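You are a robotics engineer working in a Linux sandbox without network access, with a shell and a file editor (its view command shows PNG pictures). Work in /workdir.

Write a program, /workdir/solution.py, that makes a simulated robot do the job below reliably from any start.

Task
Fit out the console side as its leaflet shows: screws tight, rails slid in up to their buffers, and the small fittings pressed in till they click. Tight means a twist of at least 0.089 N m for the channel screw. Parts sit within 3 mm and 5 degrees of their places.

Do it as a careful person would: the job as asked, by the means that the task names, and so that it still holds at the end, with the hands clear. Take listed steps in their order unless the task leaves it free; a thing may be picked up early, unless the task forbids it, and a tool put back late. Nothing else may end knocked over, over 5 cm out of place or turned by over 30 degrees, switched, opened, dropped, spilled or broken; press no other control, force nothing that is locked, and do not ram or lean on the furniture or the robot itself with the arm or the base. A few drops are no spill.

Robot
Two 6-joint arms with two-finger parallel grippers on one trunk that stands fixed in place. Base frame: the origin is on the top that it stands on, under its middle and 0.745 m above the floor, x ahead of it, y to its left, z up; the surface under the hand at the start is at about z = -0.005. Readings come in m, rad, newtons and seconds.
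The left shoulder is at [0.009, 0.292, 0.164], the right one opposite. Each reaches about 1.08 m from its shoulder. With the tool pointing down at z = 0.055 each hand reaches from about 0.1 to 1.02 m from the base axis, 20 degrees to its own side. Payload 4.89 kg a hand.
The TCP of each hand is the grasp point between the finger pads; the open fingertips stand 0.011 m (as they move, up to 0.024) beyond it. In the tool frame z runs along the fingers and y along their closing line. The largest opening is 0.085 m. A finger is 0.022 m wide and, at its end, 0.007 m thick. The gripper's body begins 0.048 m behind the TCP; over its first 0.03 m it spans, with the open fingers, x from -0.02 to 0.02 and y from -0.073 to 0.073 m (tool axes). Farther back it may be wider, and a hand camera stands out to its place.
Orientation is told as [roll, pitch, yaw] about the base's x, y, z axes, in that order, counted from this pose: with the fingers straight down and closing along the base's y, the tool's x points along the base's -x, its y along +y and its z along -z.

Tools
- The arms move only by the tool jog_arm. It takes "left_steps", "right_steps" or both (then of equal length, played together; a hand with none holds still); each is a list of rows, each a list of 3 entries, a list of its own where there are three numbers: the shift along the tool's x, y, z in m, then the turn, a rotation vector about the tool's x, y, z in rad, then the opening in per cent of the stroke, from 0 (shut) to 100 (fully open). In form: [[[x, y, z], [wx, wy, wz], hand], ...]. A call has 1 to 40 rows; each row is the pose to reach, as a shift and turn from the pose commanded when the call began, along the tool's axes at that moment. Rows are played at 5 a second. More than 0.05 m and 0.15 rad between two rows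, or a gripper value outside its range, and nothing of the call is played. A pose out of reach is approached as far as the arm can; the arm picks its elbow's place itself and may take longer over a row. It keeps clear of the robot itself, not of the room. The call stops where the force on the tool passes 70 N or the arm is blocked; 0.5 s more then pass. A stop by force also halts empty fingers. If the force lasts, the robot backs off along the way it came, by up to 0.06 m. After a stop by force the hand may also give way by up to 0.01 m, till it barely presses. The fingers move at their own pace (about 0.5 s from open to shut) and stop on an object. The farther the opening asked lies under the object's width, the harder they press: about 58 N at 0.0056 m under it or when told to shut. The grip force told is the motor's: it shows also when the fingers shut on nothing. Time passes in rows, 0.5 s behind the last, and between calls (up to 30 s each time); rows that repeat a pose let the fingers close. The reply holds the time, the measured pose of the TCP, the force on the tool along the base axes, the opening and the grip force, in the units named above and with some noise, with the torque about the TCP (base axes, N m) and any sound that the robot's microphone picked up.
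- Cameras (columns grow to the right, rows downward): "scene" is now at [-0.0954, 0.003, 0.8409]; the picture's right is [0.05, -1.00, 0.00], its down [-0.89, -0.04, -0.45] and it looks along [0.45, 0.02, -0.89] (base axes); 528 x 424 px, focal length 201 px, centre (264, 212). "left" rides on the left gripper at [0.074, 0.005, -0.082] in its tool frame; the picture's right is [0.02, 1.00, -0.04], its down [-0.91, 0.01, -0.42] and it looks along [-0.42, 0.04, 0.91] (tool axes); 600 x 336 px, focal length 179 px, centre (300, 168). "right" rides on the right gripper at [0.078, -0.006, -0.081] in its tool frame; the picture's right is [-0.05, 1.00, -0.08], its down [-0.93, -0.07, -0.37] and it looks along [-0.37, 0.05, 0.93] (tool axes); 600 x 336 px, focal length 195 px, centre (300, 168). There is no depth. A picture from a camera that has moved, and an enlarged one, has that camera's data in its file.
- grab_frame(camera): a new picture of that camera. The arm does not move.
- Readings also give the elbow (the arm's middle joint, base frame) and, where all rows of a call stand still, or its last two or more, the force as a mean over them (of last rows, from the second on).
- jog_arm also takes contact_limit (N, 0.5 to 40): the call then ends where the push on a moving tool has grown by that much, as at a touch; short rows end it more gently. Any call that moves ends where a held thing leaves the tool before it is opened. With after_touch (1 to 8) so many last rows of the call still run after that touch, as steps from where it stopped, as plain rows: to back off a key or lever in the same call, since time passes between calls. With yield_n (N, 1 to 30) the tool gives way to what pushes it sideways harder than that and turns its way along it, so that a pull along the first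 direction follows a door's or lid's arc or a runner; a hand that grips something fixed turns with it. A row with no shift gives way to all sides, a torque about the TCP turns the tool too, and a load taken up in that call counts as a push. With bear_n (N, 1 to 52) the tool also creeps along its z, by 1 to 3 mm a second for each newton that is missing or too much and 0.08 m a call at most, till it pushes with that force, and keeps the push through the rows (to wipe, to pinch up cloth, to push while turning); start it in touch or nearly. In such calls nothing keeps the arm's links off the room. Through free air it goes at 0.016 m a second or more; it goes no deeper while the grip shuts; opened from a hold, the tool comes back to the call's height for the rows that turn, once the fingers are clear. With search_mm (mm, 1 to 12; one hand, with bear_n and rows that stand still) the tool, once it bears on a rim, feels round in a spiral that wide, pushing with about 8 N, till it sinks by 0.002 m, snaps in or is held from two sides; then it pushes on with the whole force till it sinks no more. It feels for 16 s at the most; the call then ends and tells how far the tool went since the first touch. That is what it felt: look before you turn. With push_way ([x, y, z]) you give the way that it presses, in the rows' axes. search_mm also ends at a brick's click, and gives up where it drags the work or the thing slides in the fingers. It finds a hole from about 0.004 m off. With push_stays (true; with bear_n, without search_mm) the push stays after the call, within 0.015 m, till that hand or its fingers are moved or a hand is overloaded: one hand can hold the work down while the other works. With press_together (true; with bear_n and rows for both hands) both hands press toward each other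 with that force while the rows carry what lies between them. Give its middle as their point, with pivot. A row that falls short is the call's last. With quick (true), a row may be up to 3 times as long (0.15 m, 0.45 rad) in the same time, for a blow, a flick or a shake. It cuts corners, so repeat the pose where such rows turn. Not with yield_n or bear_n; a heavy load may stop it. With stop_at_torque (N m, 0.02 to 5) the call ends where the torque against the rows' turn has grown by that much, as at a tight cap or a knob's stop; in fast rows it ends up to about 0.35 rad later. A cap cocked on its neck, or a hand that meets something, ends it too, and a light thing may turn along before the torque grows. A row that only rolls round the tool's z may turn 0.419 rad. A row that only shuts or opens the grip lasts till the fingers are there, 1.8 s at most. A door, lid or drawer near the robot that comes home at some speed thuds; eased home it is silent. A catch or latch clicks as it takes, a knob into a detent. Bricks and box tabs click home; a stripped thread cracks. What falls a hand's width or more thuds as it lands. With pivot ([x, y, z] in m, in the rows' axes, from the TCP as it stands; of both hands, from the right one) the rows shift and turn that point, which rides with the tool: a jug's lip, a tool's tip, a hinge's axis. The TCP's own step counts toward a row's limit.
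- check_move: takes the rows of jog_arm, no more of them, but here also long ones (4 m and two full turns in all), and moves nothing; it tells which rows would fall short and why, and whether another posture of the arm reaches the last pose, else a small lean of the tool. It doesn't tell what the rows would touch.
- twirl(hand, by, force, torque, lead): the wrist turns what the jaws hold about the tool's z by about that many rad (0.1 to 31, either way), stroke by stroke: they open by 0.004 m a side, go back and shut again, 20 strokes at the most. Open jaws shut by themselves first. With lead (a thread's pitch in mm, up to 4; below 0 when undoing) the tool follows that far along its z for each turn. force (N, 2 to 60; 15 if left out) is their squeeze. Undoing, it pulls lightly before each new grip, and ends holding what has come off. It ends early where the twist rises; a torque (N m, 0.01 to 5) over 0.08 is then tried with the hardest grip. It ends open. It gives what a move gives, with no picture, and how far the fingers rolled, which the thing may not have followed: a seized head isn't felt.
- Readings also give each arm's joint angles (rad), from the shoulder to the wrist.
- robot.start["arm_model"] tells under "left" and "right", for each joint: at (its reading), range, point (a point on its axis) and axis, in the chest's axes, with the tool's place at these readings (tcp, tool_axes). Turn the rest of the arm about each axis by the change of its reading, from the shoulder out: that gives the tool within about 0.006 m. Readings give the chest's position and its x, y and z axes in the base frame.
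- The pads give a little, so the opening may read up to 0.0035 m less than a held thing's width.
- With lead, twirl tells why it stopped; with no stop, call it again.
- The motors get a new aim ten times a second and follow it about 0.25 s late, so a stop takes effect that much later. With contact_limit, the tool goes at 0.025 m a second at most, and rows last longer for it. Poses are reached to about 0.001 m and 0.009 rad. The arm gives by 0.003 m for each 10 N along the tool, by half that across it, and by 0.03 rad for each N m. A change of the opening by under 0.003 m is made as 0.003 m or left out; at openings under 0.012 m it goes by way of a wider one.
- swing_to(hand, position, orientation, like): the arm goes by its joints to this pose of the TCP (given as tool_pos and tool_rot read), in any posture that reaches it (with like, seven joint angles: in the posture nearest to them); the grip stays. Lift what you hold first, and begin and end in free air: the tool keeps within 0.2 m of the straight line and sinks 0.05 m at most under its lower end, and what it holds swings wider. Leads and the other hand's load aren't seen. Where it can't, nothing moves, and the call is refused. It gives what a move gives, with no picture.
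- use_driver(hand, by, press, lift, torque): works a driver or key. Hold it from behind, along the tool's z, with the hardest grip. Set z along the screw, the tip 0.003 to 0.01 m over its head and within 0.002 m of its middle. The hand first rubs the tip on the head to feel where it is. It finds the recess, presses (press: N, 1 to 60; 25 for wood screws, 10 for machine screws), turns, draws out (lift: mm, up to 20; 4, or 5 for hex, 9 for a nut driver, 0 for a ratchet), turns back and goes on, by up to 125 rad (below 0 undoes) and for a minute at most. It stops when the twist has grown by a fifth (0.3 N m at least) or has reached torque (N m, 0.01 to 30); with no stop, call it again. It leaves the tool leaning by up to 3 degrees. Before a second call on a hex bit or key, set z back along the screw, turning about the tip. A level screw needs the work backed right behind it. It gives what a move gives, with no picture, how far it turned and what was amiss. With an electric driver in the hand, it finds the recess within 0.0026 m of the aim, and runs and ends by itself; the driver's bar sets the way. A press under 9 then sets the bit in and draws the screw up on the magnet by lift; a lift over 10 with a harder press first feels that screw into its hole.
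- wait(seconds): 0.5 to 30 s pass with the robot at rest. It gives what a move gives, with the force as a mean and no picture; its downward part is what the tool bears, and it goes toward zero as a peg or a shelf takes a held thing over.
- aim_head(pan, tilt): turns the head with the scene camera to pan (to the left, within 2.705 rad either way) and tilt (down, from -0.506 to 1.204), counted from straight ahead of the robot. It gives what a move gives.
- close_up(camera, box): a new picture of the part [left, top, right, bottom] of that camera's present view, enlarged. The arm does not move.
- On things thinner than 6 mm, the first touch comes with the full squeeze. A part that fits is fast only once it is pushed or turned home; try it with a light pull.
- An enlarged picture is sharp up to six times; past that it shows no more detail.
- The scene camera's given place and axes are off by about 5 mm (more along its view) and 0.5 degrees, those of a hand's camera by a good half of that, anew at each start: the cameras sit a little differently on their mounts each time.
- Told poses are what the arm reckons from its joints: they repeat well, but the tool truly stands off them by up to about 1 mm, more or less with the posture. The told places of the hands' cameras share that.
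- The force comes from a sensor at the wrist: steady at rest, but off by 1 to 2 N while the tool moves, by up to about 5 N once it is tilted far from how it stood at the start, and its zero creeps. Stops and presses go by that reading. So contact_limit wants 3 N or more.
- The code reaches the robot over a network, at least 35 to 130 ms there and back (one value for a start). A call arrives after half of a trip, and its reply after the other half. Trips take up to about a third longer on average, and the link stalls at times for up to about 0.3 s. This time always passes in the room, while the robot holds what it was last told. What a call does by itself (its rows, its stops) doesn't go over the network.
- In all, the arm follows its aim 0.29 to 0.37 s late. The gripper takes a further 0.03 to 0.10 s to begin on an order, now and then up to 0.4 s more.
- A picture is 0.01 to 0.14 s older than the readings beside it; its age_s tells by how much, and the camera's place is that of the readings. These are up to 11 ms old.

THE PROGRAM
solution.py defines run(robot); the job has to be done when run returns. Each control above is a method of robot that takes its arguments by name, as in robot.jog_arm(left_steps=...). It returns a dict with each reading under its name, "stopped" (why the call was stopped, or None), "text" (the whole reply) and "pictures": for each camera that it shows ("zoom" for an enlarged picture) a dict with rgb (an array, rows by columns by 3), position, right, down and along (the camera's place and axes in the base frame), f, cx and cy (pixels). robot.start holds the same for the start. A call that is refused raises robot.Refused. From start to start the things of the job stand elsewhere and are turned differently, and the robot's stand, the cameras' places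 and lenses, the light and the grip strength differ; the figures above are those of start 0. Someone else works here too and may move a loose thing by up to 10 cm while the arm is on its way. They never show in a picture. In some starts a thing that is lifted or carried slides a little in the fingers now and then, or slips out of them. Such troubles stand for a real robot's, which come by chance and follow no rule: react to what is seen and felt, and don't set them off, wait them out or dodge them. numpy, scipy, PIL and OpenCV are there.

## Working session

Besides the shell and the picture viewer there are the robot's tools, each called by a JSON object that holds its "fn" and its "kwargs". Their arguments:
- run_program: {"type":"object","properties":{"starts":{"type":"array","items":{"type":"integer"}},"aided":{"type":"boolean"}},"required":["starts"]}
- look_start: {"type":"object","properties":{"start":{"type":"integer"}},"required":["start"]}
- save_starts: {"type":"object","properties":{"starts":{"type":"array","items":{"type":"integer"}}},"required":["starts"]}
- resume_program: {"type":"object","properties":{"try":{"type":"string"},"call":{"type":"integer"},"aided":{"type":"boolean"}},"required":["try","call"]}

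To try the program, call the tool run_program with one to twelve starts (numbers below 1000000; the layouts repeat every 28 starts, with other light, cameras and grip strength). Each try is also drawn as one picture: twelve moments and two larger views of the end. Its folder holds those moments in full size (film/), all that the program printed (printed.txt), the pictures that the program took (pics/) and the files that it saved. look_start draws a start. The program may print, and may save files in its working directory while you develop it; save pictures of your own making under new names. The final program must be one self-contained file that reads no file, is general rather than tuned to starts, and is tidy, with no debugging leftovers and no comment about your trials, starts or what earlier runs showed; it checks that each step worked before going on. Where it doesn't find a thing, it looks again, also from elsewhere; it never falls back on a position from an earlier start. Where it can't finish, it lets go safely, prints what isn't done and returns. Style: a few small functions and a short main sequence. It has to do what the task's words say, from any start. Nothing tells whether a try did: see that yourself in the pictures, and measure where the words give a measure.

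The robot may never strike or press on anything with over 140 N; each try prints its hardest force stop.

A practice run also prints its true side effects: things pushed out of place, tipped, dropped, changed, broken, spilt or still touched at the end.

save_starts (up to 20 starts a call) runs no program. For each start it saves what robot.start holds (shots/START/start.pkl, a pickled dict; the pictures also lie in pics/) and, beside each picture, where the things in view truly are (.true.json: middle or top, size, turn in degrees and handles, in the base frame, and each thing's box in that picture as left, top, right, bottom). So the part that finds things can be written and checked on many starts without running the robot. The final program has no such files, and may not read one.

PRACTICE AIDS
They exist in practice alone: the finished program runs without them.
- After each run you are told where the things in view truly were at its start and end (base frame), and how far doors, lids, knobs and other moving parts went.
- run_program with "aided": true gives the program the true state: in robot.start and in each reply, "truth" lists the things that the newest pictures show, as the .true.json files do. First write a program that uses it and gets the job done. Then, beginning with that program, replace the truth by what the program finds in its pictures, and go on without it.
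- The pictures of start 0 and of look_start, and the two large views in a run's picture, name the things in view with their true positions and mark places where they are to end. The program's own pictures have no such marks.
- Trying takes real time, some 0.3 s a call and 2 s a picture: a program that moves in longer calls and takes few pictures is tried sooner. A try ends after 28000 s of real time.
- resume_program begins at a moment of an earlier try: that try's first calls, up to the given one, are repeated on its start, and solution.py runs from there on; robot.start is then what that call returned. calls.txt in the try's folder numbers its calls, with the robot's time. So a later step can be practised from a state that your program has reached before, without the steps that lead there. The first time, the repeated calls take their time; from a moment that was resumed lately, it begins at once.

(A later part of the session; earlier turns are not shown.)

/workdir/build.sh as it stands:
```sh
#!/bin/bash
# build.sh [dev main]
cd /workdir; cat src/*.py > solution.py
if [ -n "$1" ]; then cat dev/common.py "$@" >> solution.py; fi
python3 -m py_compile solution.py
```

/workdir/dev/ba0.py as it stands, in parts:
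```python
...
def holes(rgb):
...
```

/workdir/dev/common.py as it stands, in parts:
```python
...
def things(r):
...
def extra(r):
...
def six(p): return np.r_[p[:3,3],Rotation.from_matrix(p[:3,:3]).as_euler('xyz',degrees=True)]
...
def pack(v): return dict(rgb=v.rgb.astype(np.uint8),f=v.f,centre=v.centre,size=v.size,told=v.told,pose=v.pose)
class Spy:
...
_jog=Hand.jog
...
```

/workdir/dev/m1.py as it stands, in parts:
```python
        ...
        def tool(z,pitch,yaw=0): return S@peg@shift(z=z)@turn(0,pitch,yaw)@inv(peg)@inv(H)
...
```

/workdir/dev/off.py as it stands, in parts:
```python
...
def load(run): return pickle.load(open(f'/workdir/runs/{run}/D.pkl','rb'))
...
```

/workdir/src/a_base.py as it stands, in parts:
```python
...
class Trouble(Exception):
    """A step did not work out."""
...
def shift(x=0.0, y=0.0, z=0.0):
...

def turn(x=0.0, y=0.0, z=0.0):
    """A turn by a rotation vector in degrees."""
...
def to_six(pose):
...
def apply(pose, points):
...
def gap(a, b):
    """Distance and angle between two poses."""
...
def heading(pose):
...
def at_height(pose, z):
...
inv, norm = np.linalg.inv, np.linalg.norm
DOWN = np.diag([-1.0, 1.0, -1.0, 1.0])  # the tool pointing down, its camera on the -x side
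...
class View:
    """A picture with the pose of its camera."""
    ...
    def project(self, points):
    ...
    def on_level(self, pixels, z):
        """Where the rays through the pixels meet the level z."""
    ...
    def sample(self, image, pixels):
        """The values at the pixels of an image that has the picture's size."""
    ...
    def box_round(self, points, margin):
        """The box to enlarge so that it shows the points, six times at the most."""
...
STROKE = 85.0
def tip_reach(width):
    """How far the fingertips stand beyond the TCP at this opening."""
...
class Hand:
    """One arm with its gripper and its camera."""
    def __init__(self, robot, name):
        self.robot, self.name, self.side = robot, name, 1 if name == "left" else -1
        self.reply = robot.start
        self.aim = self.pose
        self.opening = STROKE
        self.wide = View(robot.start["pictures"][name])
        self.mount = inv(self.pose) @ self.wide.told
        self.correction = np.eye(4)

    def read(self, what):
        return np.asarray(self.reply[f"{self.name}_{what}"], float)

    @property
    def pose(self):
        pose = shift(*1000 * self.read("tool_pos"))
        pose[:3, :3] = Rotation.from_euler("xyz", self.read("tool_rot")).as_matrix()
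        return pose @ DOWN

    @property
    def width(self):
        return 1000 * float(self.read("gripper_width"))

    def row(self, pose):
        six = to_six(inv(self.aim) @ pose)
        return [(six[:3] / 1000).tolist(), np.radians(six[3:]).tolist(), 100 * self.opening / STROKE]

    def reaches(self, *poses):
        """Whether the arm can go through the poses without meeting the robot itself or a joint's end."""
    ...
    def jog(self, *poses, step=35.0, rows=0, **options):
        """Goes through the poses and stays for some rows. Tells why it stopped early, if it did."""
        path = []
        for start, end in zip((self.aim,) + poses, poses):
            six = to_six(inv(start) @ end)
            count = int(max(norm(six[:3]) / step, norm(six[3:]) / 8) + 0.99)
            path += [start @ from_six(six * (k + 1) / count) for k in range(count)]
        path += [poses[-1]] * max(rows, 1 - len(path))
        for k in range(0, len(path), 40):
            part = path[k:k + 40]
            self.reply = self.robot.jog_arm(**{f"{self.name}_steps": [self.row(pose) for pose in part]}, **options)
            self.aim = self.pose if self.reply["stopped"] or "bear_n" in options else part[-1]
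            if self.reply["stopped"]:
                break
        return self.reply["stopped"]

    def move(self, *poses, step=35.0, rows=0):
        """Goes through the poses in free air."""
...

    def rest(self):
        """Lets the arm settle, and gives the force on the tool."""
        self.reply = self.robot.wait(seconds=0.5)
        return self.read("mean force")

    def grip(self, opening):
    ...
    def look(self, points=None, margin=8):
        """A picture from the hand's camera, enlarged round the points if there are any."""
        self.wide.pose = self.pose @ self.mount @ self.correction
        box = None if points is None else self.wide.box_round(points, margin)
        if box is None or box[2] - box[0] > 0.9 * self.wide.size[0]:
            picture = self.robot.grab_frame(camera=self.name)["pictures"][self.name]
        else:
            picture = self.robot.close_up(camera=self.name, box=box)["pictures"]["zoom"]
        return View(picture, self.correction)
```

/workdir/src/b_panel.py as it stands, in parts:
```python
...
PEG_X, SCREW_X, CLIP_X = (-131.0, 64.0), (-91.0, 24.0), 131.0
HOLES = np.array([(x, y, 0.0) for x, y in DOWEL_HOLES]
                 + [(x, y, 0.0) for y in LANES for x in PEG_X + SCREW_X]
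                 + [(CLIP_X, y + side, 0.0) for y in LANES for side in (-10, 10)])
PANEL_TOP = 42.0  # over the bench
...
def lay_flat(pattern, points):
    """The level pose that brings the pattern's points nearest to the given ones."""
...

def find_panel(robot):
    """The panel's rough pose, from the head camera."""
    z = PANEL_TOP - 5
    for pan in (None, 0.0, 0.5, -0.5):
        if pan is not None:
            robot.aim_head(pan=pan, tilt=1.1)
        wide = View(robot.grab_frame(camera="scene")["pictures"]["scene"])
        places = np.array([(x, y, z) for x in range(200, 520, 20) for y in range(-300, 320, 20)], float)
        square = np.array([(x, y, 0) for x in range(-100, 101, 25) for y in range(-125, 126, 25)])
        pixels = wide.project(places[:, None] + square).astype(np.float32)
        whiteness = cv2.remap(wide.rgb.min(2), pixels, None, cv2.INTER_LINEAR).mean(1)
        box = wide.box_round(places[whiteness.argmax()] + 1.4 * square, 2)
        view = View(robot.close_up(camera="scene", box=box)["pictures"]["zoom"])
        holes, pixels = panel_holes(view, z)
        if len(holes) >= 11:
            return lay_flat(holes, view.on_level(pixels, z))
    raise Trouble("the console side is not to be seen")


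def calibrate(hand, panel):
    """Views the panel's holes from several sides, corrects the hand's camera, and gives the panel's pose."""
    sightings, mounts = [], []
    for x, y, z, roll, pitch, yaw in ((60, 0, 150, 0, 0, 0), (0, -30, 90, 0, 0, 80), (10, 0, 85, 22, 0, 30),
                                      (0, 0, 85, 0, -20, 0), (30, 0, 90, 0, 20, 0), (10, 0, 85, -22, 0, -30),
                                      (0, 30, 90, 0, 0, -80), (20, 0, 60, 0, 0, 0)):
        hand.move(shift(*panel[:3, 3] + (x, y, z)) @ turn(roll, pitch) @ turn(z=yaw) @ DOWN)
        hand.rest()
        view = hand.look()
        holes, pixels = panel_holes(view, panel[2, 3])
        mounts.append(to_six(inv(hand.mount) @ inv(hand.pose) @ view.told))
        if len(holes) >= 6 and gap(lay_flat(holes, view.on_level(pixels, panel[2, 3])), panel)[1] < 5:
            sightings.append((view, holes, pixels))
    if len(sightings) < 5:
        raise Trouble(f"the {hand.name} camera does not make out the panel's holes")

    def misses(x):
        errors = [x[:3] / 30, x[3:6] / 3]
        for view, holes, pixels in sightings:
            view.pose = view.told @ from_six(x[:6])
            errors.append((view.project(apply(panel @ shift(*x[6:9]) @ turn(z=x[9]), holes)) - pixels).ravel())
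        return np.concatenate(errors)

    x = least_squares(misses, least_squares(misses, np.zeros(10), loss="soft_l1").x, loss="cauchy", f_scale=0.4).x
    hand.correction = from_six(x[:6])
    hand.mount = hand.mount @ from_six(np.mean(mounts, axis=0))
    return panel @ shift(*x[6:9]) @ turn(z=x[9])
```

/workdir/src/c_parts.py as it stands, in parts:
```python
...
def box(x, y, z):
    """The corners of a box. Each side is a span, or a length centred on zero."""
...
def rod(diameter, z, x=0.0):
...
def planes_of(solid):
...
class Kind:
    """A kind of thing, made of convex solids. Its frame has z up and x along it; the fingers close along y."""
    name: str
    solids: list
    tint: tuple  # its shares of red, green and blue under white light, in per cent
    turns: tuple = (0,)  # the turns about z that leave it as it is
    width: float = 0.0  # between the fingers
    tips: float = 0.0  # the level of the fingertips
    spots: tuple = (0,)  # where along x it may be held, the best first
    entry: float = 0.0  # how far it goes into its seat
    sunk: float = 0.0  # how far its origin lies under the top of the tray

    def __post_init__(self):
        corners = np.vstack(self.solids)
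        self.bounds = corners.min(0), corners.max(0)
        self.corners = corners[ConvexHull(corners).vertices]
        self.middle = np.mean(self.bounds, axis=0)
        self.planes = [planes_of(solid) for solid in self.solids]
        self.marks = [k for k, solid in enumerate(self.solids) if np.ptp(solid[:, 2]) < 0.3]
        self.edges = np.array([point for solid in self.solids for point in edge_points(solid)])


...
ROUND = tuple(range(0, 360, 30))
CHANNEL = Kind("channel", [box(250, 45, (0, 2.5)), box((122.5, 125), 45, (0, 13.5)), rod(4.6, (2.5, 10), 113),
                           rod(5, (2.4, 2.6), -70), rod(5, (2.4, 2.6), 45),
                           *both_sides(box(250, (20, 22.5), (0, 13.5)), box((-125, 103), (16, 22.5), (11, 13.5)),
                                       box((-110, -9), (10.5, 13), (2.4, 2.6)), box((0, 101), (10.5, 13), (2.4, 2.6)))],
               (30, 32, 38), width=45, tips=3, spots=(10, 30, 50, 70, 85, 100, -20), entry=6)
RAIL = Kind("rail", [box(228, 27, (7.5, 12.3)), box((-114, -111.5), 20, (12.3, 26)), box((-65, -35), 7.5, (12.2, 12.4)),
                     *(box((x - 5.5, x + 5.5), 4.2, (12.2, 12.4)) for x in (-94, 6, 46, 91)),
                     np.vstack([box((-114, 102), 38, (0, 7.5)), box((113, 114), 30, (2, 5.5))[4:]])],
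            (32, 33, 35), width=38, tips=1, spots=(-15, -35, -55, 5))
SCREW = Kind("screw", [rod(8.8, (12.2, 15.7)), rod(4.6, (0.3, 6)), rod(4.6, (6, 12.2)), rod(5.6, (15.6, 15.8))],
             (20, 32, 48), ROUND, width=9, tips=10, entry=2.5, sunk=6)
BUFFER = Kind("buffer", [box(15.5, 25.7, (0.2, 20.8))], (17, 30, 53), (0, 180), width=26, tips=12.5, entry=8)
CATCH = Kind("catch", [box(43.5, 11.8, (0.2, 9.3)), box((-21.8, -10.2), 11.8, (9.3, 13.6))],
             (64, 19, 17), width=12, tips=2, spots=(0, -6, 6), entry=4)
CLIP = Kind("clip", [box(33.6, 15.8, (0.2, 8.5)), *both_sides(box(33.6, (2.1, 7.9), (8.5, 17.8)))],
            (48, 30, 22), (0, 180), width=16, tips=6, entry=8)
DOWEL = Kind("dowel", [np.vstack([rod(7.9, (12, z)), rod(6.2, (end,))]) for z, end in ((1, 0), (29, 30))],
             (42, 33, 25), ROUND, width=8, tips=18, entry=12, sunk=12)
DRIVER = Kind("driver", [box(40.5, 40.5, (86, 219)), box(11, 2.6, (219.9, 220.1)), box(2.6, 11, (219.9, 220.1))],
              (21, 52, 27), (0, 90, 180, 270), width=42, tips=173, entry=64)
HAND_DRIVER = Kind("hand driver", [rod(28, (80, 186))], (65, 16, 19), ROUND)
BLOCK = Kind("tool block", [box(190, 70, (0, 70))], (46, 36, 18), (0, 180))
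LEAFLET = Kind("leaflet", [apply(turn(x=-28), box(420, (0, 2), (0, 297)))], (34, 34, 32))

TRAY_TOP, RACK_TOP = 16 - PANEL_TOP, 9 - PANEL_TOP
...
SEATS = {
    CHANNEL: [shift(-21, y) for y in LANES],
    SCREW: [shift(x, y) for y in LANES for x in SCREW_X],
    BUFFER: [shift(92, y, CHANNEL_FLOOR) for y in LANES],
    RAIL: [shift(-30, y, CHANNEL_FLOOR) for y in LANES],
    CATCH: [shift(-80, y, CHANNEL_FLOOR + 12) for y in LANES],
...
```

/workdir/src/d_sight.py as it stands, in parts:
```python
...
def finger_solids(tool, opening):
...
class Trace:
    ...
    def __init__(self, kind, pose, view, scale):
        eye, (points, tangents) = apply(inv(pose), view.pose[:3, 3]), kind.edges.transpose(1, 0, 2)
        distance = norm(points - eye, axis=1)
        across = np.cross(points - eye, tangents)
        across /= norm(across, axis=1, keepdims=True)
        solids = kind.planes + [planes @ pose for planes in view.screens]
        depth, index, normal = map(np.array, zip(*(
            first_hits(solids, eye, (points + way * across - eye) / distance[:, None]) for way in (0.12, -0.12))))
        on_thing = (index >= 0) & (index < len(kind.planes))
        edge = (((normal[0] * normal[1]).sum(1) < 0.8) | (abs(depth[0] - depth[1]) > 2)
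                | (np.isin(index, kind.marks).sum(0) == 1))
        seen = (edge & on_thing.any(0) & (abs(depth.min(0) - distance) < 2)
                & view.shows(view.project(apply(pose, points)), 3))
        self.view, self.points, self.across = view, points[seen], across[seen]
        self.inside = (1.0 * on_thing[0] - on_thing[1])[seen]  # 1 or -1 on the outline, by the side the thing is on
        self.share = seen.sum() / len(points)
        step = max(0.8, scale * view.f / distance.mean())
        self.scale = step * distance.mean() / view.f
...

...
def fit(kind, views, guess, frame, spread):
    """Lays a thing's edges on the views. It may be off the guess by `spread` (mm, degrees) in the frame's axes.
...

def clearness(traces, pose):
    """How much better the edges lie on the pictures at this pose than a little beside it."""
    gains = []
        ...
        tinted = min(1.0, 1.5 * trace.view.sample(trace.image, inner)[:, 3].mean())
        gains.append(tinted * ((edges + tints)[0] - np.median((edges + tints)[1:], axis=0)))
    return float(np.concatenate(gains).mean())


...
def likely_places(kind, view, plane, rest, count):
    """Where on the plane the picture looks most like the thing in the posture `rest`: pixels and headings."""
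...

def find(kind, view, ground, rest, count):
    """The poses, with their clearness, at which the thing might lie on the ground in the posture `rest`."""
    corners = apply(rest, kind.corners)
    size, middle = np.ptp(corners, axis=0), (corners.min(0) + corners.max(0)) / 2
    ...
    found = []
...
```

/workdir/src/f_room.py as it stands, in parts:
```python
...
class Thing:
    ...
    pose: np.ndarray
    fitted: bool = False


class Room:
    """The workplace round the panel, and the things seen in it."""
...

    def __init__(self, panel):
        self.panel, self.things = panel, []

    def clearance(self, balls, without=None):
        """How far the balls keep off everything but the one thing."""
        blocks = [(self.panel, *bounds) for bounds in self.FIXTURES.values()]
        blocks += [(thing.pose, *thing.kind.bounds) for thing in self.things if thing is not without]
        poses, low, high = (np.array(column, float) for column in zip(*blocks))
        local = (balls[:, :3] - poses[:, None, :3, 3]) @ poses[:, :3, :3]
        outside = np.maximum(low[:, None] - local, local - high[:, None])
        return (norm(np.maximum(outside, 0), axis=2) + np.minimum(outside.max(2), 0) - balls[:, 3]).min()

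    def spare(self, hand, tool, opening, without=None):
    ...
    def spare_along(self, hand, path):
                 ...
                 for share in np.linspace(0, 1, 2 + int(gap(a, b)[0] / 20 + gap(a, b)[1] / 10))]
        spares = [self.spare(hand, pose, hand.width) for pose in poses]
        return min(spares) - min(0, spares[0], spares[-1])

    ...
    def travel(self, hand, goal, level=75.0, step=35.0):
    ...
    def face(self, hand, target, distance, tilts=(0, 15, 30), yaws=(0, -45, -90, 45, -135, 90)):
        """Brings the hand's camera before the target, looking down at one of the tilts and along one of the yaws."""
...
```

View /tmp/m.png

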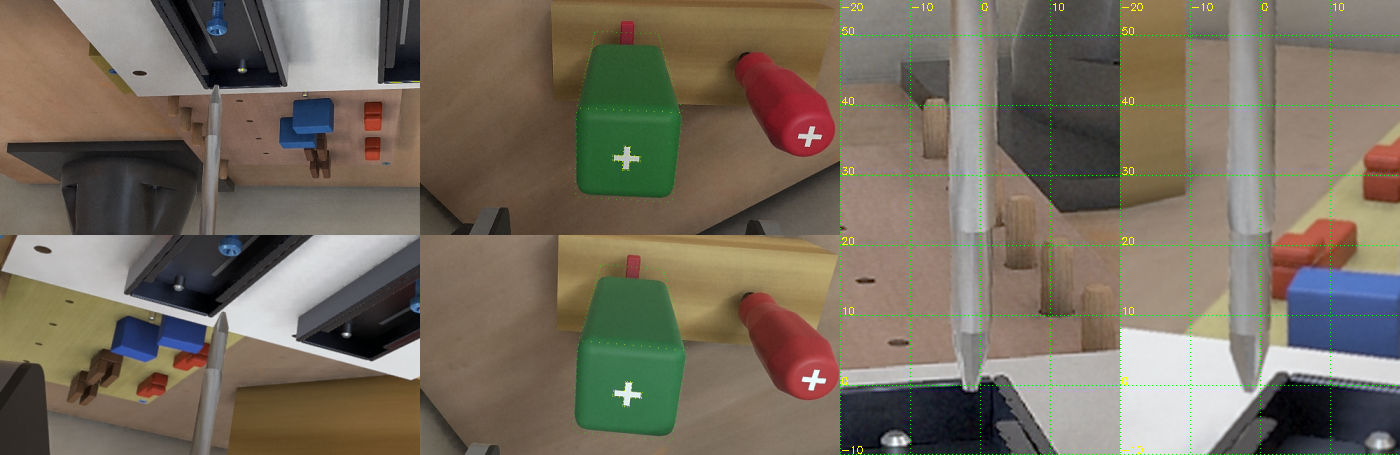

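```bash
cd /workdir && cp -r src /tmp/src_old && python3 - <<'E'
def sub(f,*pairs):
    s=open(f).read()
    for a,b in pairs:
        assert a in s,(f,a)
        s=s.replace(a,b)
    open(f,'w').write(s)
sub('src/a_base.py',
('''        self.correction = np.eye(4)

    def read''','''        self.correction, self.white = np.eye(4), 1.0
        self.panel = None  # as this arm reckons it
        self.load = None  # the thing held, with its pose in the tool's frame
        self.clicked = False

    def read'''),
('''    def row(self, pose):''','''    @property
    def load_pose(self):
        return self.pose @ self.load.pose

    def with_load_at(self, pose):
        return pose @ inv(self.load.pose)

    def row(self, pose):'''),
('''            if self.reply["stopped"]:
                break
        return self.reply["stopped"]
''','''            self.clicked |= "snap" in self.reply["text"]
            if self.reply["stopped"]:
                break
        return self.reply["stopped"]
'''),
('''    def rest(self):
        """Lets the arm settle, and gives the force on the tool."""
        self.reply = self.robot.wait(seconds=0.5)
        return self.read("mean force")
''','''    def lift(self, height, step=35.0):
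        self.move(shift(z=height) @ self.aim, step=step)

    def press(self, force, rows=6, **options):
        """Bears straight down with the force in newtons."""
        self.jog(self.aim, rows=rows, bear_n=force, push_way=(-self.aim[2, :3]).tolist(), **options)

    def settle(self):
        self.reply = self.robot.wait(seconds=0.5)
'''),
('''            picture = self.robot.grab_frame(camera=self.name)["pictures"][self.name]
        else:
            picture = self.robot.close_up(camera=self.name, box=box)["pictures"]["zoom"]
        return View(picture, self.correction)''','''            camera, self.reply = self.name, self.robot.grab_frame(camera=self.name)
        else:
            camera, self.reply = "zoom", self.robot.close_up(camera=self.name, box=box)
        return View(self.reply["pictures"][camera], self.correction, self.white, finger_solids(self.pose, self.width))'''))
sub('src/b_panel.py',
('''        if len(holes) >= 11:
            return lay_flat(holes, view.on_level(pixels, z))
''','''        if len(holes) >= 11:
            stretch = np.sqrt(view.on_level(pixels, z).var(0).sum() / holes.var(0).sum())
            panel = lay_flat(holes, view.on_level(pixels, view.pose[2, 3] + (z - view.pose[2, 3]) / stretch))
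            return panel, white_of(view, panel)
'''),
('''"""The panel's rough pose, from the head camera."""''','''"""The panel's rough pose and its white, as the head camera has them."""'''),
('''def find_panel(robot):''','''def white_of(view, panel):
    white = np.median(view.sample(view.rgb, view.project(apply(panel, 0.5 * HOLES))), axis=0)
    return white / white.mean()


def find_panel(robot):'''),
('''corrects the hand's camera, and gives the panel's pose."""''','''to correct the hand's camera and the panel's pose."""'''),
('hand.rest()','hand.settle()'),
('''    return panel @ shift(*x[6:9]) @ turn(z=x[9])''','''    hand.panel = panel @ shift(*x[6:9]) @ turn(z=x[9])
    hand.white = white_of(view, hand.panel)'''))
sub('src/c_parts.py',
('''    sunk: float = 0.0  # how far its origin lies under the top of the tray
''','''    sunk: float = 0.0  # how far its origin lies under the top of the tray
    leans: tuple = (0, 10, -10, 20, -20, 30, -30, 38, -38, 45, -45)  # of the tool that holds it
'''),
('''        self.middle = np.mean(self.bounds, axis=0)
''','''        self.middle = np.mean(self.bounds, axis=0)
        self.long = np.ptp(corners[:, 0]) > 100
        self.boxes = [(solid.min(0), solid.max(0)) for solid in self.solids if np.ptp(solid[:, 2]) > 0.3]
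'''),
('''box(40.5, 40.5, (86, 219))''','''box(40.5, 40.5, (106, 219))'''),
('''width=42, tips=173, entry=64)
HAND_DRIVER = Kind("hand driver", [rod(28, (80, 186))], (65, 16, 19), ROUND)
BLOCK = Kind("tool block", [box(190, 70, (0, 70))], (46, 36, 18), (0, 180))
LEAFLET = Kind("leaflet", [apply(turn(x=-28), box(420, (0, 2), (0, 297)))], (34, 34, 32))''','''width=42, tips=173, entry=64, leans=(0,))
BIT = Kind("bit", [rod(6.3, (22, 70)), rod(5.6, (7, 22)), np.vstack([rod(5.6, (7,)), rod(2, (0,))])], (33, 33, 34), ROUND)
STAND = Kind("tool stand", [box((-137.5, 52.5), 70, (-6, 64)), rod(28, (80, 190), -85)], (45, 34, 21))
LEAFLET = Kind("leaflet", [box(420, (0, 2), (0, 297))], (34, 34, 32))'''))
s=open('src/d_sight.py').read()
s=s[:s.index('\n\ndef find(kind')]+'\n'
s=s.replace('''        self.share = seen.sum() / len(points)
''','')
s=s.replace('''def clearness(traces''','''def refit(kind, views, guess, frame, spread):
    """The clearer of a close fit and a wide one."""
    return max((fit(kind, views, guess, frame, share * np.array(spread)) for share in (0.2, 1)), key=lambda r: r[1])


def clearness(traces''')
s=s.rstrip('\n')+'''


def find(kind, view, panel, grounds, rest, count):
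    """Poses, with their clearness, at which the thing may lie in the posture `rest`.

    The grounds are boxes in the panel's frame, the highest first.
    """
    corners = apply(rest, kind.corners)
    size, middle = np.ptp(corners, axis=0), (np.maximum(corners.min(0), (-1e3, -1e3, 0)) + corners.max(0)) / 2
    upright = rest[2, 2] > 0.9
    turns = [a for a in range(0, 360, 90 if max(size[:2]) < 2 * min(size[:2]) else 180)
             if not (a and upright and (a in kind.turns or a - 90 in kind.turns[1:]))]
    found = []
    for pixel, yaw in likely_places(kind, view, panel @ shift(z=TRAY_TOP + middle[2]), rest, count):
        for low, high in grounds:
            place = view.on_level(pixel, panel[2, 3] + high[2] + middle[2])
            local = apply(inv(panel), place)
            if np.all((local > low)[:2] & (local < high)[:2]):
                ray = place - view.pose[:3, 3]
                slack = 3 + size[:2] / 15 + 0.8 * min(middle[2], size[2] / 2) * norm(ray[:2]) / -ray[2]
                spread = (*slack, 0, 0, 0, 0 if upright and kind.turns == ROUND else 4 if kind.long else 20)
                frames = [shift(*place - (0, 0, middle[2])) @ turn(z=yaw + a) for a in turns]
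                found.append(max((fit(kind, [view], frame @ shift(*-middle[:2]) @ rest, frame, spread)
                                  for frame in frames), key=lambda r: r[1]))
                break
    return sorted(found, key=lambda r: -r[1])
'''
s=s.replace('''def clearness(traces, pose):''','''def clearness(traces, pose):''')
s=s.replace('''        self.view, self.points, self.across = view, points[seen], across[seen]
''','''        self.view, self.points, self.across = view, points[seen], across[seen]
        self.bare = np.mean((index.min(0) < len(kind.planes)) | (depth.min(0) > distance - 2))
''')
s=s.replace('''        gains.append(tinted * (''','''        gains.append(tinted * min(1.0, 3 * trace.bare) * (''')
open('src/d_sight.py','w').write(s)
sub('src/f_room.py',
('''    def __init__(self, panel):
        self.panel, self.things = panel, []
''','''    def __init__(self, panel):
        self.panel, self.things = panel, []

    def loose(self, kind):
        return [thing for thing in self.things if thing.kind is kind and not thing.fitted]

    def look(self, hand, points, margin=12):
        view = hand.look(points, margin)
        view.screens += [planes_of(box(*np.transpose(self.FIXTURES[name]))) @ inv(self.panel) for name in ("panel", "tray")]
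        return view
'''),
('''        blocks += [(thing.pose, *thing.kind.bounds) for thing in self.things if thing is not without]''',
'''        blocks += [(thing.pose, low - thing.margin, high + thing.margin)
                   for thing in self.things if thing is not without for low, high in thing.kind.boxes]'''),
('''    fitted: bool = False
''','''    fitted: bool = False
    margin: float = 0.0  # to be kept round it
'''),
('''        spares = [self.spare(hand, pose, hand.width) for pose in poses]
        return min(spares) - min(0, spares[0], spares[-1])''','''        checks = [[self.spare(hand, pose, max(hand.width, hand.opening)) for pose in poses]]
        if hand.load:
            points = hand.load.kind.edges[::8, 0]
            checks.append([self.clearance(np.c_[apply(pose @ hand.load.pose, points), np.full(len(points), 12)])
                           for pose in poses])
        return min(min(spares) - min(0, spares[0], spares[-1]) for spares in checks)'''))
E
cat > src/g_fetch.py <<'E'


# ---------------------------------------------------------------- looking for things and fetching them

PLAIN = 0.13  # the clearness from which a thing counts as seen
RACK = ((-560, -300, -500), (-170, 300, RACK_TOP))
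RACK_MIDDLE, TRAY_MIDDLE = (-335, 10, RACK_TOP), (305, -50, TRAY_TOP)


def overlap(kind, pose, other):
    """Whether a thing at this pose would stand in the other one."""
    for inner, outer, (low, high) in ((pose @ shift(*kind.middle), other.pose, other.kind.bounds),
                                      (other.pose @ shift(*other.kind.middle), pose, kind.bounds)):
        local = apply(inv(outer), inner[:3, 3])
        if np.all((local > low - (6, 6, 15)) & (local < high + (6, 6, 15))):
            return True
    return False


def survey(room, hand, place, kinds):
    """Looks round a place in the panel's frame, and notes the things of these kinds that were missing."""
    long = kinds[0].long
    room.face(hand, apply(room.panel, place), 330 if long else 240)
    view = room.look(hand, apply(room.panel @ shift(*place), box(420, 420, 0) if long else box(240, 200, 0)))
    grounds = [RACK] if long else [Room.FIXTURES[name] for name in ("panel", "tray", "bench")]
    for kind in kinds:
        for pose, clear in find(kind, view, room.panel, grounds, shift(z=-kind.sunk), 5 * len(SEATS[kind])):
            missing = len(SEATS[kind]) - sum(thing.kind is kind for thing in room.things)
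            if missing and clear > PLAIN and not any(overlap(kind, pose, other) for other in room.things):
                room.things.append(Thing(kind, pose))


def search(room, hand, kind):
    """Looks from one place after another till a loose thing of the kind is known."""
    home = np.array(RACK_MIDDLE if kind.long else TRAY_MIDDLE)
    for offset in ((0, 0), (-60, -40), (60, -40), (-60, 60), (60, 60)):
        if room.loose(kind):
            return
        try:
            survey(room, hand, home + (*offset, 0), [kind])
        except Trouble:
            continue
    if not room.loose(kind):
        raise Trouble(f"no {kind.name} is to be seen")


def spot(room, hand, thing):
    """Looks at a thing from near and corrects its pose. Tells whether it is there."""
    kind = thing.kind
    view = room.look(hand, apply(thing.pose, kind.corners))
    frame = shift(*apply(thing.pose, kind.middle)) @ turn(z=heading(thing.pose))
    spread = (50, 8, 0, 0, 0, 5) if kind.long else (8, 8, 0, 0, 0, 0 if kind.turns == ROUND else 20)
    pose, clear = refit(kind, [view], thing.pose, frame, spread)
    if kind.long:
        pose, clear = refit(kind, [view], pose, pose @ shift(*kind.middle), (4, 4, 6, 15, 4, 1))
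    if clear > PLAIN:
        thing.pose = pose
    return clear > PLAIN


def hold_at(x, tips, width, lean=0.0, side=0.0):
    """The tool's pose in a thing's frame, with the fingertips at x and at the level `tips`."""
    return (shift(x, 0, tips + 6 * abs(np.sin(np.radians(lean)))) @ turn(y=lean) @ turn(z=side)
            @ shift(z=tip_reach(width)) @ DOWN)


def way_in(kind, seat):
    """The first and the last pose of a thing as the fingers put it in."""
    return [seat @ shift(x, 0, 0.5) for x in (-240, -120)] if kind is RAIL else [seat @ shift(z=30), seat]


def plan_grasp(room, hand, kind, seat):
    """Chooses a loose thing, the tool's pose in its frame, and the way round that it goes into the seat."""
    options = []
    for rank, thing in enumerate(sorted(room.loose(kind), key=lambda thing: gap(thing.pose, hand.aim)[0])):
        for spin, (choice, x), rise, lean, side in itertools.product(
                kind.turns, enumerate(kind.spots), (0, 3), kind.leans, (0,) if 180 in kind.turns else (0, 180)):
            yaw = heading(thing.pose @ turn(z=spin + side + 40 + 40 * hand.side))
            cost = abs(lean) + 6 * choice + 8 * rise + abs(yaw) / 12 + 3 * rank
            options.append((cost, thing, spin, (x, kind.tips + rise, kind.width, lean, side)))
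    for _, thing, spin, how in sorted(options, key=lambda option: option[0]):
        pose, hold = thing.pose @ turn(z=spin), hold_at(*how)
        taking = [pose @ hold @ shift(z=-70), pose @ hold, shift(z=70) @ pose @ hold]
        if any(room.spare(hand, tool, kind.width + 10, thing) < 0 for tool in taking):
            continue
        seats = [seat @ turn(z=a) for a in kind.turns]
        spares = [min(3, *(room.spare(hand, p @ hold, kind.width + 6, thing) for p in way_in(kind, s))) for s in seats]
        turns = [gap(s, pose)[1] + 0.1 * abs(heading(s @ turn(z=70 * hand.side))) for s in seats]
        best = np.argmin([np.inf if spare < 0 else angle - 40 * spare for spare, angle in zip(spares, turns)])
        if spares[best] < 0:
            continue
        putting = [p @ hold for p in way_in(kind, seats[best])]
        over = shift(*room.panel[:3, 3] + (0, 0, kind.tips + 130))
        hub_out, hub_in = (over @ shift(*-tool[:3, 3]) @ tool for tool in (taking[0], putting[0]))
        if hand.reaches(shift(z=70) @ hand.aim, hub_out, *taking, hub_out, hub_in, *putting):
            thing.pose = pose
            return thing, hold, seats[best]
    raise Trouble(f"there is no way to take the {kind.name}")


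def take(room, hand, thing, hold):
    """Closes in on a thing, watching that it stays, and grips it. Tells whether the hand has it."""
    kind = thing.kind
    over = kind.bounds[1][2] - kind.tips
    hand.opening = kind.width + 10
    room.travel(hand, thing.pose @ hold @ shift(z=-over - 45), level=kind.tips + 70)
    for back, tolerance in ((over + 5, 5.0), (0, 2.0)):
        before = thing.pose
        if not spot(room, hand, thing):
            room.things.remove(thing)
            return False
        distance, angle = gap(before @ hold, thing.pose @ hold)
        if distance > tolerance or angle > 2 * tolerance:
            return False
        if back:
            hand.move(thing.pose @ hold @ shift(z=-back), rows=3)
    if hand.jog(thing.pose @ hold, contact_limit=10, step=4) and gap(thing.pose @ hold, hand.pose)[0] > 2.5:
        return False
    hand.grip(kind.width + 4)
    hand.grip(0)
    if abs(hand.width + 0.5 - kind.width) > 2:
        hand.grip(max(hand.width, kind.width) + 10)
        return False
    held = inv(hold)
    held[[0, 2], 3] = apply(inv(hand.pose), thing.pose[:3, 3])[[0, 2]]
    hand.load = Thing(kind, held)
    room.things.remove(thing)
    return True


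def fetch(room, hand, kind, seat):
    """Takes a thing for the seat. Gives the pose that it had, and the one that it is to get."""
    for _ in range(8):
        search(room, hand, kind)
        thing, hold, goal = plan_grasp(room, hand, kind, seat)
        if take(room, hand, thing, hold):
            hand.lift(kind.entry + 10, step=5)
            return thing.pose, goal
        hand.move(hand.aim @ shift(z=-30))
    raise Trouble(f"the {kind.name} cannot be gripped")


def check_load(hand):
    """Looks how the thing sits in the fingers, where it may have slid."""
    kind = hand.load.kind
    view = hand.look(apply(hand.load_pose, kind.corners), 15)
    if abs(hand.width + 0.5 - kind.width) > 2:
        raise Trouble(f"the {kind.name} has slipped")
    grip = apply(inv(hand.load.pose), (0, 0, tip_reach(kind.width) - 4))
    spread = (20, 0, 6, 0, 10, 0) if kind.long else (0, 0, 6, 0, 15, 0)
    pose, clear = refit(kind, [view], hand.load_pose, hand.load_pose @ shift(*grip), spread)
    distance, angle = gap(hand.load_pose, pose)
    if clear > PLAIN and (kind.long or distance > 1.5 or angle > 5):
        hand.load.pose = inv(hand.pose) @ pose
E
cat > src/h_fit.py <<'E'


# ---------------------------------------------------------------- fitting the parts

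def bring(room, hand, pose):
    """Carries the load to a pose in free air, checking just above it how it sits in the fingers."""
    room.travel(hand, shift(z=25 if hand.load.kind.long else 10) @ hand.with_load_at(pose), step=25)
    check_load(hand)
    hand.move(hand.with_load_at(pose), step=10)


def release(hand):
    hand.grip(hand.width + 7)
    hand.load = None


def height_over(hand, seat, x=0.0):
    return apply(inv(seat) @ hand.load_pose, (x, 0, 0))[2]


def inspect(room, hand, kind, seat):
    """Backs off from a part just put in, and notes where it is."""
    hand.move(hand.aim @ shift(z=-15), shift(z=30) @ hand.aim @ shift(z=-15), rows=3)
    view = room.look(hand, apply(seat, kind.corners), 15)
    spread = (12, 4, 0, 0, 0, 2) if kind is RAIL else (4, 4, 5, 0, 2, 3) if kind.long else (0, 0.6, 10, 0, 0, 0)
    frame = seat if kind.long else shift(*seat[:3, 3]) @ turn(z=heading(hand.pose))
    pose, clear = refit(kind, [view], seat, frame, spread)
    if clear < PLAIN:
        raise Trouble(f"the {kind.name} is not in its place")
    room.things.append(Thing(kind, pose))
    return room.things[-1]


def lay_channel(room, hand, seat):
    """Sets the front peg in its hole, then swings the rear one into its own."""
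    peg = shift(PEG_X[1] - SEATS[CHANNEL][0][0, 3])
    bring(room, hand, seat @ peg @ shift(z=CHANNEL.entry + 2) @ turn(y=1) @ inv(peg))
    hand.jog(shift(z=-CHANNEL.entry - 2) @ hand.aim, contact_limit=5, step=1.5)
    if height_over(hand, seat, peg[0, 3]) > CHANNEL.entry - 2:
        hand.press(10, rows=2, search_mm=4)
    for yaw in (0, 1, -1, 0):
        hand.jog(hand.with_load_at(seat @ peg @ turn(0, -0.3, yaw) @ inv(peg)))
    release(hand)
    channel = inspect(room, hand, CHANNEL, seat)
    miss = abs(apply(inv(seat) @ channel.pose, CHANNEL.corners) - CHANNEL.corners).max(0)
    if np.any(miss > (2.5, 2, 3)):
        raise Trouble("the channel's pegs are not in their holes")
    channel.pose = seat
    return channel


def start_in_hole(room, hand, seat, depth, force):
    """Lowers the load into its seat till it is in by more than `depth`, feeling for the hole if need be."""
    kind = hand.load.kind
    for reach in (3, 5, 7):
        bring(room, hand, seat @ shift(z=kind.entry + 4))
        hand.clicked = False
        hand.jog(hand.with_load_at(seat @ shift(z=-3)), contact_limit=5, step=1.5)
        if not hand.clicked and height_over(hand, seat) > kind.entry - depth:
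            hand.press(10, rows=2, search_mm=reach)
        if not hand.clicked and force:
            hand.press(force)
        if hand.clicked or height_over(hand, seat) < kind.entry - depth:
            return release(hand)
        hand.lift(kind.entry + 5, step=5)
    raise Trouble(f"the {kind.name} does not go into its hole")


def set_screw(room, hand, seat):
    start_in_hole(room, hand, seat, 1.2, 0)
    screw = inspect(room, hand, SCREW, seat)
    screw.pose = seat
    return screw


def fingertips_at(room, hand, path, without):
    """Poses of the shut hand, as upright as may be, with its tips at the points of the path."""
    for lean, toward, yaw in itertools.product((0, 12, 24, 36), (0, 90, 180), (0, 180)):
        slant = turn(z=toward) @ turn(y=lean) @ turn(z=yaw - toward) @ shift(z=tip_reach(0)) @ DOWN
        tools = [pose @ shift(z=lean / 5) @ slant for pose in path]
        if all(room.spare(hand, tool, 0, without) > 0 for tool in tools) and hand.reaches(shift(z=40) @ tools[0], *tools):
            return tools
    raise Trouble("the fingertips do not get there")


def press_in(room, hand, seat):
    """Starts a fitting in its seat and presses it home with the fingertips, till it clicks."""
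    kind = hand.load.kind
    start_in_hole(room, hand, seat, 2.0, 20)
    fitting = inspect(room, hand, kind, seat)
    top = seat @ (shift(4, 0, 9.3) if kind is CATCH else shift(z=kind.bounds[1][2]))
    if not hand.clicked:
        hand.grip(0)
        above, home = fingertips_at(room, hand, [top @ shift(z=kind.entry + 4), top], fitting)
        hand.move(shift(z=25) @ above, above)
        hand.jog(shift(z=-2) @ home, contact_limit=8, step=3)
        for force in (25, 40, 52):
            if not hand.clicked:
                hand.press(force)
        room.things.remove(fitting)
        fitting = inspect(room, hand, kind, seat)
    if not hand.clicked:
        raise Trouble(f"the {kind.name} does not click in")
    fitting.pose = seat
    return fitting


def push_rail(room, hand, seat, behind):
    """Pushes a rail that is at most so far behind its seat up to the buffer."""
    tail = seat @ shift(RAIL.bounds[0][0] - 11, 0, 2)
    hand.grip(0)
    first, last = fingertips_at(room, hand, [tail @ shift(-behind - 15), tail], None)
    hand.move(shift(z=35) @ first)
    hand.move(first, step=10)
    hand.jog(seat @ shift(10) @ inv(seat) @ last, contact_limit=10, step=5)
    hand.move(seat @ shift(-12) @ inv(seat) @ hand.aim)
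    return inspect(room, hand, RAIL, seat)


def slide_rail(room, hand, seat):
    """Threads a rail into its channel's open end, and pushes it on by its tail."""
    mouth, inside = way_in(RAIL, seat)
    for _ in range(3):
        bring(room, hand, mouth)
        if not hand.jog(hand.with_load_at(inside), contact_limit=10, step=5):
            break
        hand.move(hand.with_load_at(mouth), step=10)
    else:
        raise Trouble("the rail jams in the channel")
    release(hand)
    hand.lift(35)
    rail = push_rail(room, hand, seat, gap(seat, inside)[0])
    if gap(seat, rail.pose)[0] > 2.5:
        raise Trouble("the rail does not reach its buffer")
    return rail


def put_down(room, hand, home):
    """Takes what the hand may still hold back to where it lay, and clears the hand."""
    hand.settle()
    hand.aim = hand.pose
    if hand.load and hand.width > 3:
        room.travel(hand, hand.with_load_at(shift(z=hand.load.kind.entry + 15) @ home), step=25)
        hand.jog(hand.with_load_at(home), contact_limit=6, step=3)
        room.things.append(Thing(hand.load.kind, home))
        release(hand)
    hand.load = None
    hand.move(hand.aim @ shift(z=-50))


METHODS = {CHANNEL: lay_channel, SCREW: set_screw, RAIL: slide_rail}


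def fit_part(room, hand, kind, seat):
    """Fetches a part and fits it in the seat, with fresh attempts where something goes wrong."""
    home = None
    for attempts_left in reversed(range(4)):
        try:
            home, goal = fetch(room, hand, kind, seat)
            part = METHODS.get(kind, press_in)(room, hand, goal)
            part.fitted = True
            return part
        except Trouble:
            put_down(room, hand, home)
            if not attempts_left:
                raise
E
cat > src/i_driver.py <<'E'


# ---------------------------------------------------------------- the driver

def check_bit(room, hand, watcher):
    """Has the other hand's camera see where the tip of the driver is."""
    view = room.look(watcher, apply(hand.load_pose, box(40, 40, (-10, 60))), 2)
    view.screens += finger_solids(hand.pose, hand.width)
    pose, clear = refit(BIT, [view], hand.load_pose, hand.load_pose, (15, 0, 8, 0, 4, 0))
    if clear > PLAIN:
        hand.load.pose = inv(hand.pose) @ pose
    return clear > PLAIN


def drive_screw(room, hand, watcher, seat):
    """Runs a screw down till the driver's clutch clicks with the head on the channel's floor."""
    axis, head = shift(*seat[:3, 3]) @ turn(z=-15), SCREW.bounds[1][2]
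    for _ in range(3):
        room.travel(hand, hand.with_load_at(axis @ shift(z=40)), level=DRIVER.tips + 70, step=25)
        if not check_bit(room, hand, watcher):
            raise Trouble("the driver's bit is not to be seen")
        hand.move(hand.with_load_at(axis @ shift(z=30)), hand.with_load_at(axis @ shift(z=head + 4)), step=5)
        hand.reply = hand.robot.use_driver(hand=hand.name, by=100, press=20, lift=4)
        hand.aim, tight = hand.pose, "twist" in str(hand.reply["stopped"])
        depth = height_over(hand, axis)
        hand.lift(25)
        if tight and 1.5 < depth < 6.5:
            return
    raise Trouble("a screw does not get tight")


def tighten_screws(room, hand, watcher):
    watcher.opening = STROKE
    room.face(watcher, apply(room.panel, (SCREW_X[0], 0, 40)), 280, (60, 50, 40), (-110, -130, -90, -70))
    hand.move(OFF_PARK)
    home, _ = fetch(room, hand, DRIVER, hand.panel @ shift(z=20))
    try:
        for seat in SEATS[SCREW]:
            drive_screw(room, hand, watcher, hand.panel @ seat)
    finally:
        room.travel(hand, hand.with_load_at(home @ shift(z=DRIVER.entry + 25)), level=DRIVER.tips + 70, step=25)
        hand.jog(hand.with_load_at(home), contact_limit=6, step=5)
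        if height_over(hand, home) > 10:
            hand.press(8, rows=2, search_mm=8)
            hand.jog(shift(z=-height_over(hand, home)) @ hand.aim, contact_limit=10, step=5)
        release(hand)
        hand.lift(70)
        room.things.append(Thing(DRIVER, home, margin=5))
        hand.move(OFF_PARK, PARK)
E
cat > src/j_main.py <<'E'


# ---------------------------------------------------------------- the job

PARK, OFF_PARK = shift(360, -170, 660) @ DOWN, shift(490, -250, 540) @ DOWN  # of the right hand
LEFT_PARK = shift(400, 350, 560) @ DOWN


def survey_bench(room, robot, rough, white):
    """Notes the tall things from the head camera, which has the panel at the pose `rough`."""
    wide = View(robot.grab_frame(camera="scene")["pictures"]["scene"])
    correction = inv(wide.told) @ room.panel @ inv(rough) @ wide.told
    for kind, rest, x in ((LEAFLET, turn(x=-28), (-430, 220)), (DRIVER, shift(z=6), (120, 520))):
        area = wide.box_round(apply(rough, box(x, (50, 330), (-PANEL_TOP, 200))), 4)
        view = View(robot.close_up(camera="scene", box=area)["pictures"]["zoom"], correction, white)
        pose, clear = next(iter(find(kind, view, room.panel, [Room.FIXTURES["bench"]], rest, 4)), (None, 0))
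        if clear < PLAIN:
            raise Trouble(f"the {kind.name} is not to be seen")
        if kind is DRIVER:
            pose, _ = max((fit(STAND, [view], pose @ turn(z=a), pose, (4, 4, 0, 0, 0, 20)) for a in ROUND), key=lambda r: r[1])
            room.things.append(Thing(STAND, pose, margin=6))
        room.things.append(Thing(kind, pose, margin=8))


def get_bearings(robot, left, right):
    """Finds the panel, sets both hands' cameras true on it, and notes what lies about."""
    rough, white = find_panel(robot)
    left.move(at_height(left.aim, 360), at_height(LEFT_PARK, 400), LEFT_PARK)
    right.move(at_height(shift(60) @ right.aim, 380), at_height(OFF_PARK, 380), shift(*rough[:2, 3] + (80, 0), 330) @ DOWN)
    calibrate(right, rough)
    right.move(at_height(right.aim, 330), OFF_PARK, PARK)
    room = Room(right.panel)
    survey_bench(room, robot, rough, white)
    left.move(shift(380, 150, 330) @ DOWN)
    calibrate(left, right.panel)
    room.panel = left.panel
    survey(room, left, TRAY_MIDDLE, [BUFFER, CATCH, CLIP, SCREW, DOWEL])
    survey(room, left, RACK_MIDDLE, [RAIL, CHANNEL])
    return room


def fit_all(room, hand, kind):
    seats = [hand.panel @ seat for seat in SEATS[kind]]
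    if kind is CATCH:
        rails = [thing.pose for thing in room.things if thing.kind is RAIL]
        seats = [rail @ inv(SEATS[RAIL][0]) @ SEATS[CATCH][0] for rail in rails]
    for seat in seats:
        fit_part(room, hand, kind, seat)


def run(robot):
    left, right = Hand(robot, "left"), Hand(robot, "right")
    to_do = list(SEATS)
    try:
        room = get_bearings(robot, left, right)
        while to_do:
            fit_all(room, left, to_do[0])
            if to_do[0] is SCREW:
                tighten_screws(room, right, left)
            to_do.pop(0)
        print("The console side is fitted out.")
    except (Trouble, robot.Refused) as trouble:
        print(f"Stopped: {trouble}. Not done: the fitting of each " + ", ".join(kind.name for kind in to_do) + ".")
    left.opening = STROKE
    left.jog(shift(z=100) @ left.aim)
E
cat > dev/log.py <<'E'
# ---- logging wrappers (development only)
import sys as _sys, traceback as _tb
TN={CHANNEL:('runner channel',3.75),RAIL:('runner rail',13),SCREW:('channel screw',8),BUFFER:('runner buffer',10.5),CATCH:('release catch',5),CLIP:('panel clip',5),DOWEL:('fluted dowel',15),DRIVER:('electric cross screwdriver',153),BIT:('electric cross screwdriver',153)}
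_L=[]; _D=[]; _S={}
def log(*a): _L.append('#%d '%_S['r'].n+' '.join(str(x) for x in a))
def note(*a): log('!!',*a); print('#%d'%_S['r'].n,*a)
def _r(v,n=1): return '['+' '.join('%.*f'%(n,x) for x in v)+']'
def _truth(kind,P):
    T=[(shift(*1000*np.array(t['centre']))@turn(z=t['yaw']-90*(kind is CLIP)),t['tilt']) for t in _S['r'].now if kind in TN and t['name']==TN[kind][0]]
    if not T: return ''
    Q,t=min(T,key=lambda t:gap(t[0],P)[0]); e=to_six(inv(P@shift(z=TN[kind][1]))@Q)
    return 'true'+_r(e[[0,1,2,5]] if kind.turns!=ROUND else e[:3])+'t%d'%t
_refit=refit
def refit(kind,views,guess,frame,spread):
    P,q=_refit(kind,views,guess,frame,spread); who=_sys._getframe(1).f_code.co_name
    log(' ',who,kind.name,'%.2f'%q,_r(to_six(inv(guess)@P)),_truth(kind,P))
    _D.append(dict(tag=who,n=_S['r'].n,kind=kind.name,v=[dict(pack(v),rgb=cv2.imencode('.png',np.clip(v.rgb,0,255).astype(np.uint8))[1],screens=v.screens) for v in views],guess=guess,frame=frame,spread=spread,P=P,q=q,T=_S['r'].now,L=_S['left'].pose,R=_S['right'].pose))
    return P,q
_find=find
def find(kind,view,panel,grounds,rest,count):
    F=_find(kind,view,panel,grounds,rest,count); log(' find',kind.name,*['%.2f'%q+_r(apply(inv(panel),P[:3,3])[:2],0) for P,q in F[:9] if q>.08])
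    _D.append(dict(tag='find',n=_S['r'].n,kind=kind.name,v=[dict(pack(view),rgb=cv2.imencode('.png',np.clip(view.rgb,0,255).astype(np.uint8))[1],screens=view.screens)],PN=panel,grounds=grounds,rest=rest,count=count,F=F,T=_S['r'].now))
    return F
_hi=Hand.__init__
def _hinit(s,robot,name): _hi(s,robot,name); _S[name]=s
Hand.__init__=_hinit
def _ljog(s,*poses,**kw):
    r=_jog(s,*poses,**kw); x=extra(s.reply).replace('the force on the tool changed by as much as was asked; the commanded pose now lies on the row\'s line, as far along as the tool got','touch')
    o={k:v for k,v in kw.items() if k in('bear_n','search_mm','contact_limit')}
    if x or o: log('   jog',s.name[0],_r(apply(inv(s.panel if s.panel is not None else np.eye(4)),(s.load_pose if s.load else s.pose)[:3,3])),'F',_r(s.read('contact_force'),0),'w%.1f'%s.width,*['%s=%s'%(k[:4],v) for k,v in o.items()],x[:260])
    if r and 'as much as' not in r and 'search_mm' not in kw or 'leant' in x or 'thud' in x: note('STOP',x[:120])
    return r
Hand.jog=_ljog
_ti=Trouble.__init__
def _tinit(s,*a): _ti(s,*a); note('TROUBLE',str(a[0])[:100])
Trouble.__init__=_tinit
def _wrap(name,f):
    g=globals()[name]
    def w(*a,**k):
        r=g(*a,**k); f(r,*a,**k); return r
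    globals()[name]=w
_wrap('plan_grasp',lambda r,room,hand,kind,*a:log('PLAN',kind.name,'at',_r(six(inv(room.panel)@r[0].pose),0),'hold',_r(six(r[1]@DOWN),0),'seat',_r(six(inv(room.panel)@r[2])[[0,1,5]],0)))
_wrap('take',lambda r,room,hand,thing,hold:r or note('not taken',thing.kind.name,'w%.1f'%hand.width,thing in room.things))
_wrap('calibrate',lambda r,hand,panel:(log('cal',hand.name,_r(six(hand.panel)),_r(to_six(inv(panel)@hand.panel)),hand.white),_D.append(dict(tag='cal',hand=hand.name,PN=hand.panel,c=hand.correction,m=hand.mount,white=hand.white))))
_wrap('height_over',lambda r,*a:log('   height %.1f'%r))
_run=run
def run(robot):
    robot=_S['r']=Spy(robot); ud=robot._r.use_driver
    def use_driver(**k):
        robot.n+=1; r=ud(**k); log('   driver',extra(r)[:300],r['right_ft_torque']); return r
    robot.use_driver=use_driver
    try: (globals().get('trial') or _run)(robot)
    except Exception: note(_tb.format_exc()[-500:])
    finally:
        open('log.txt','w').write('\n'.join(_L)+'\n'); _pk.dump(_D,open('D.pkl','wb')); print('calls',robot.n)
E
./build.sh dev/log.py && echo ok
```

```text
ok
```

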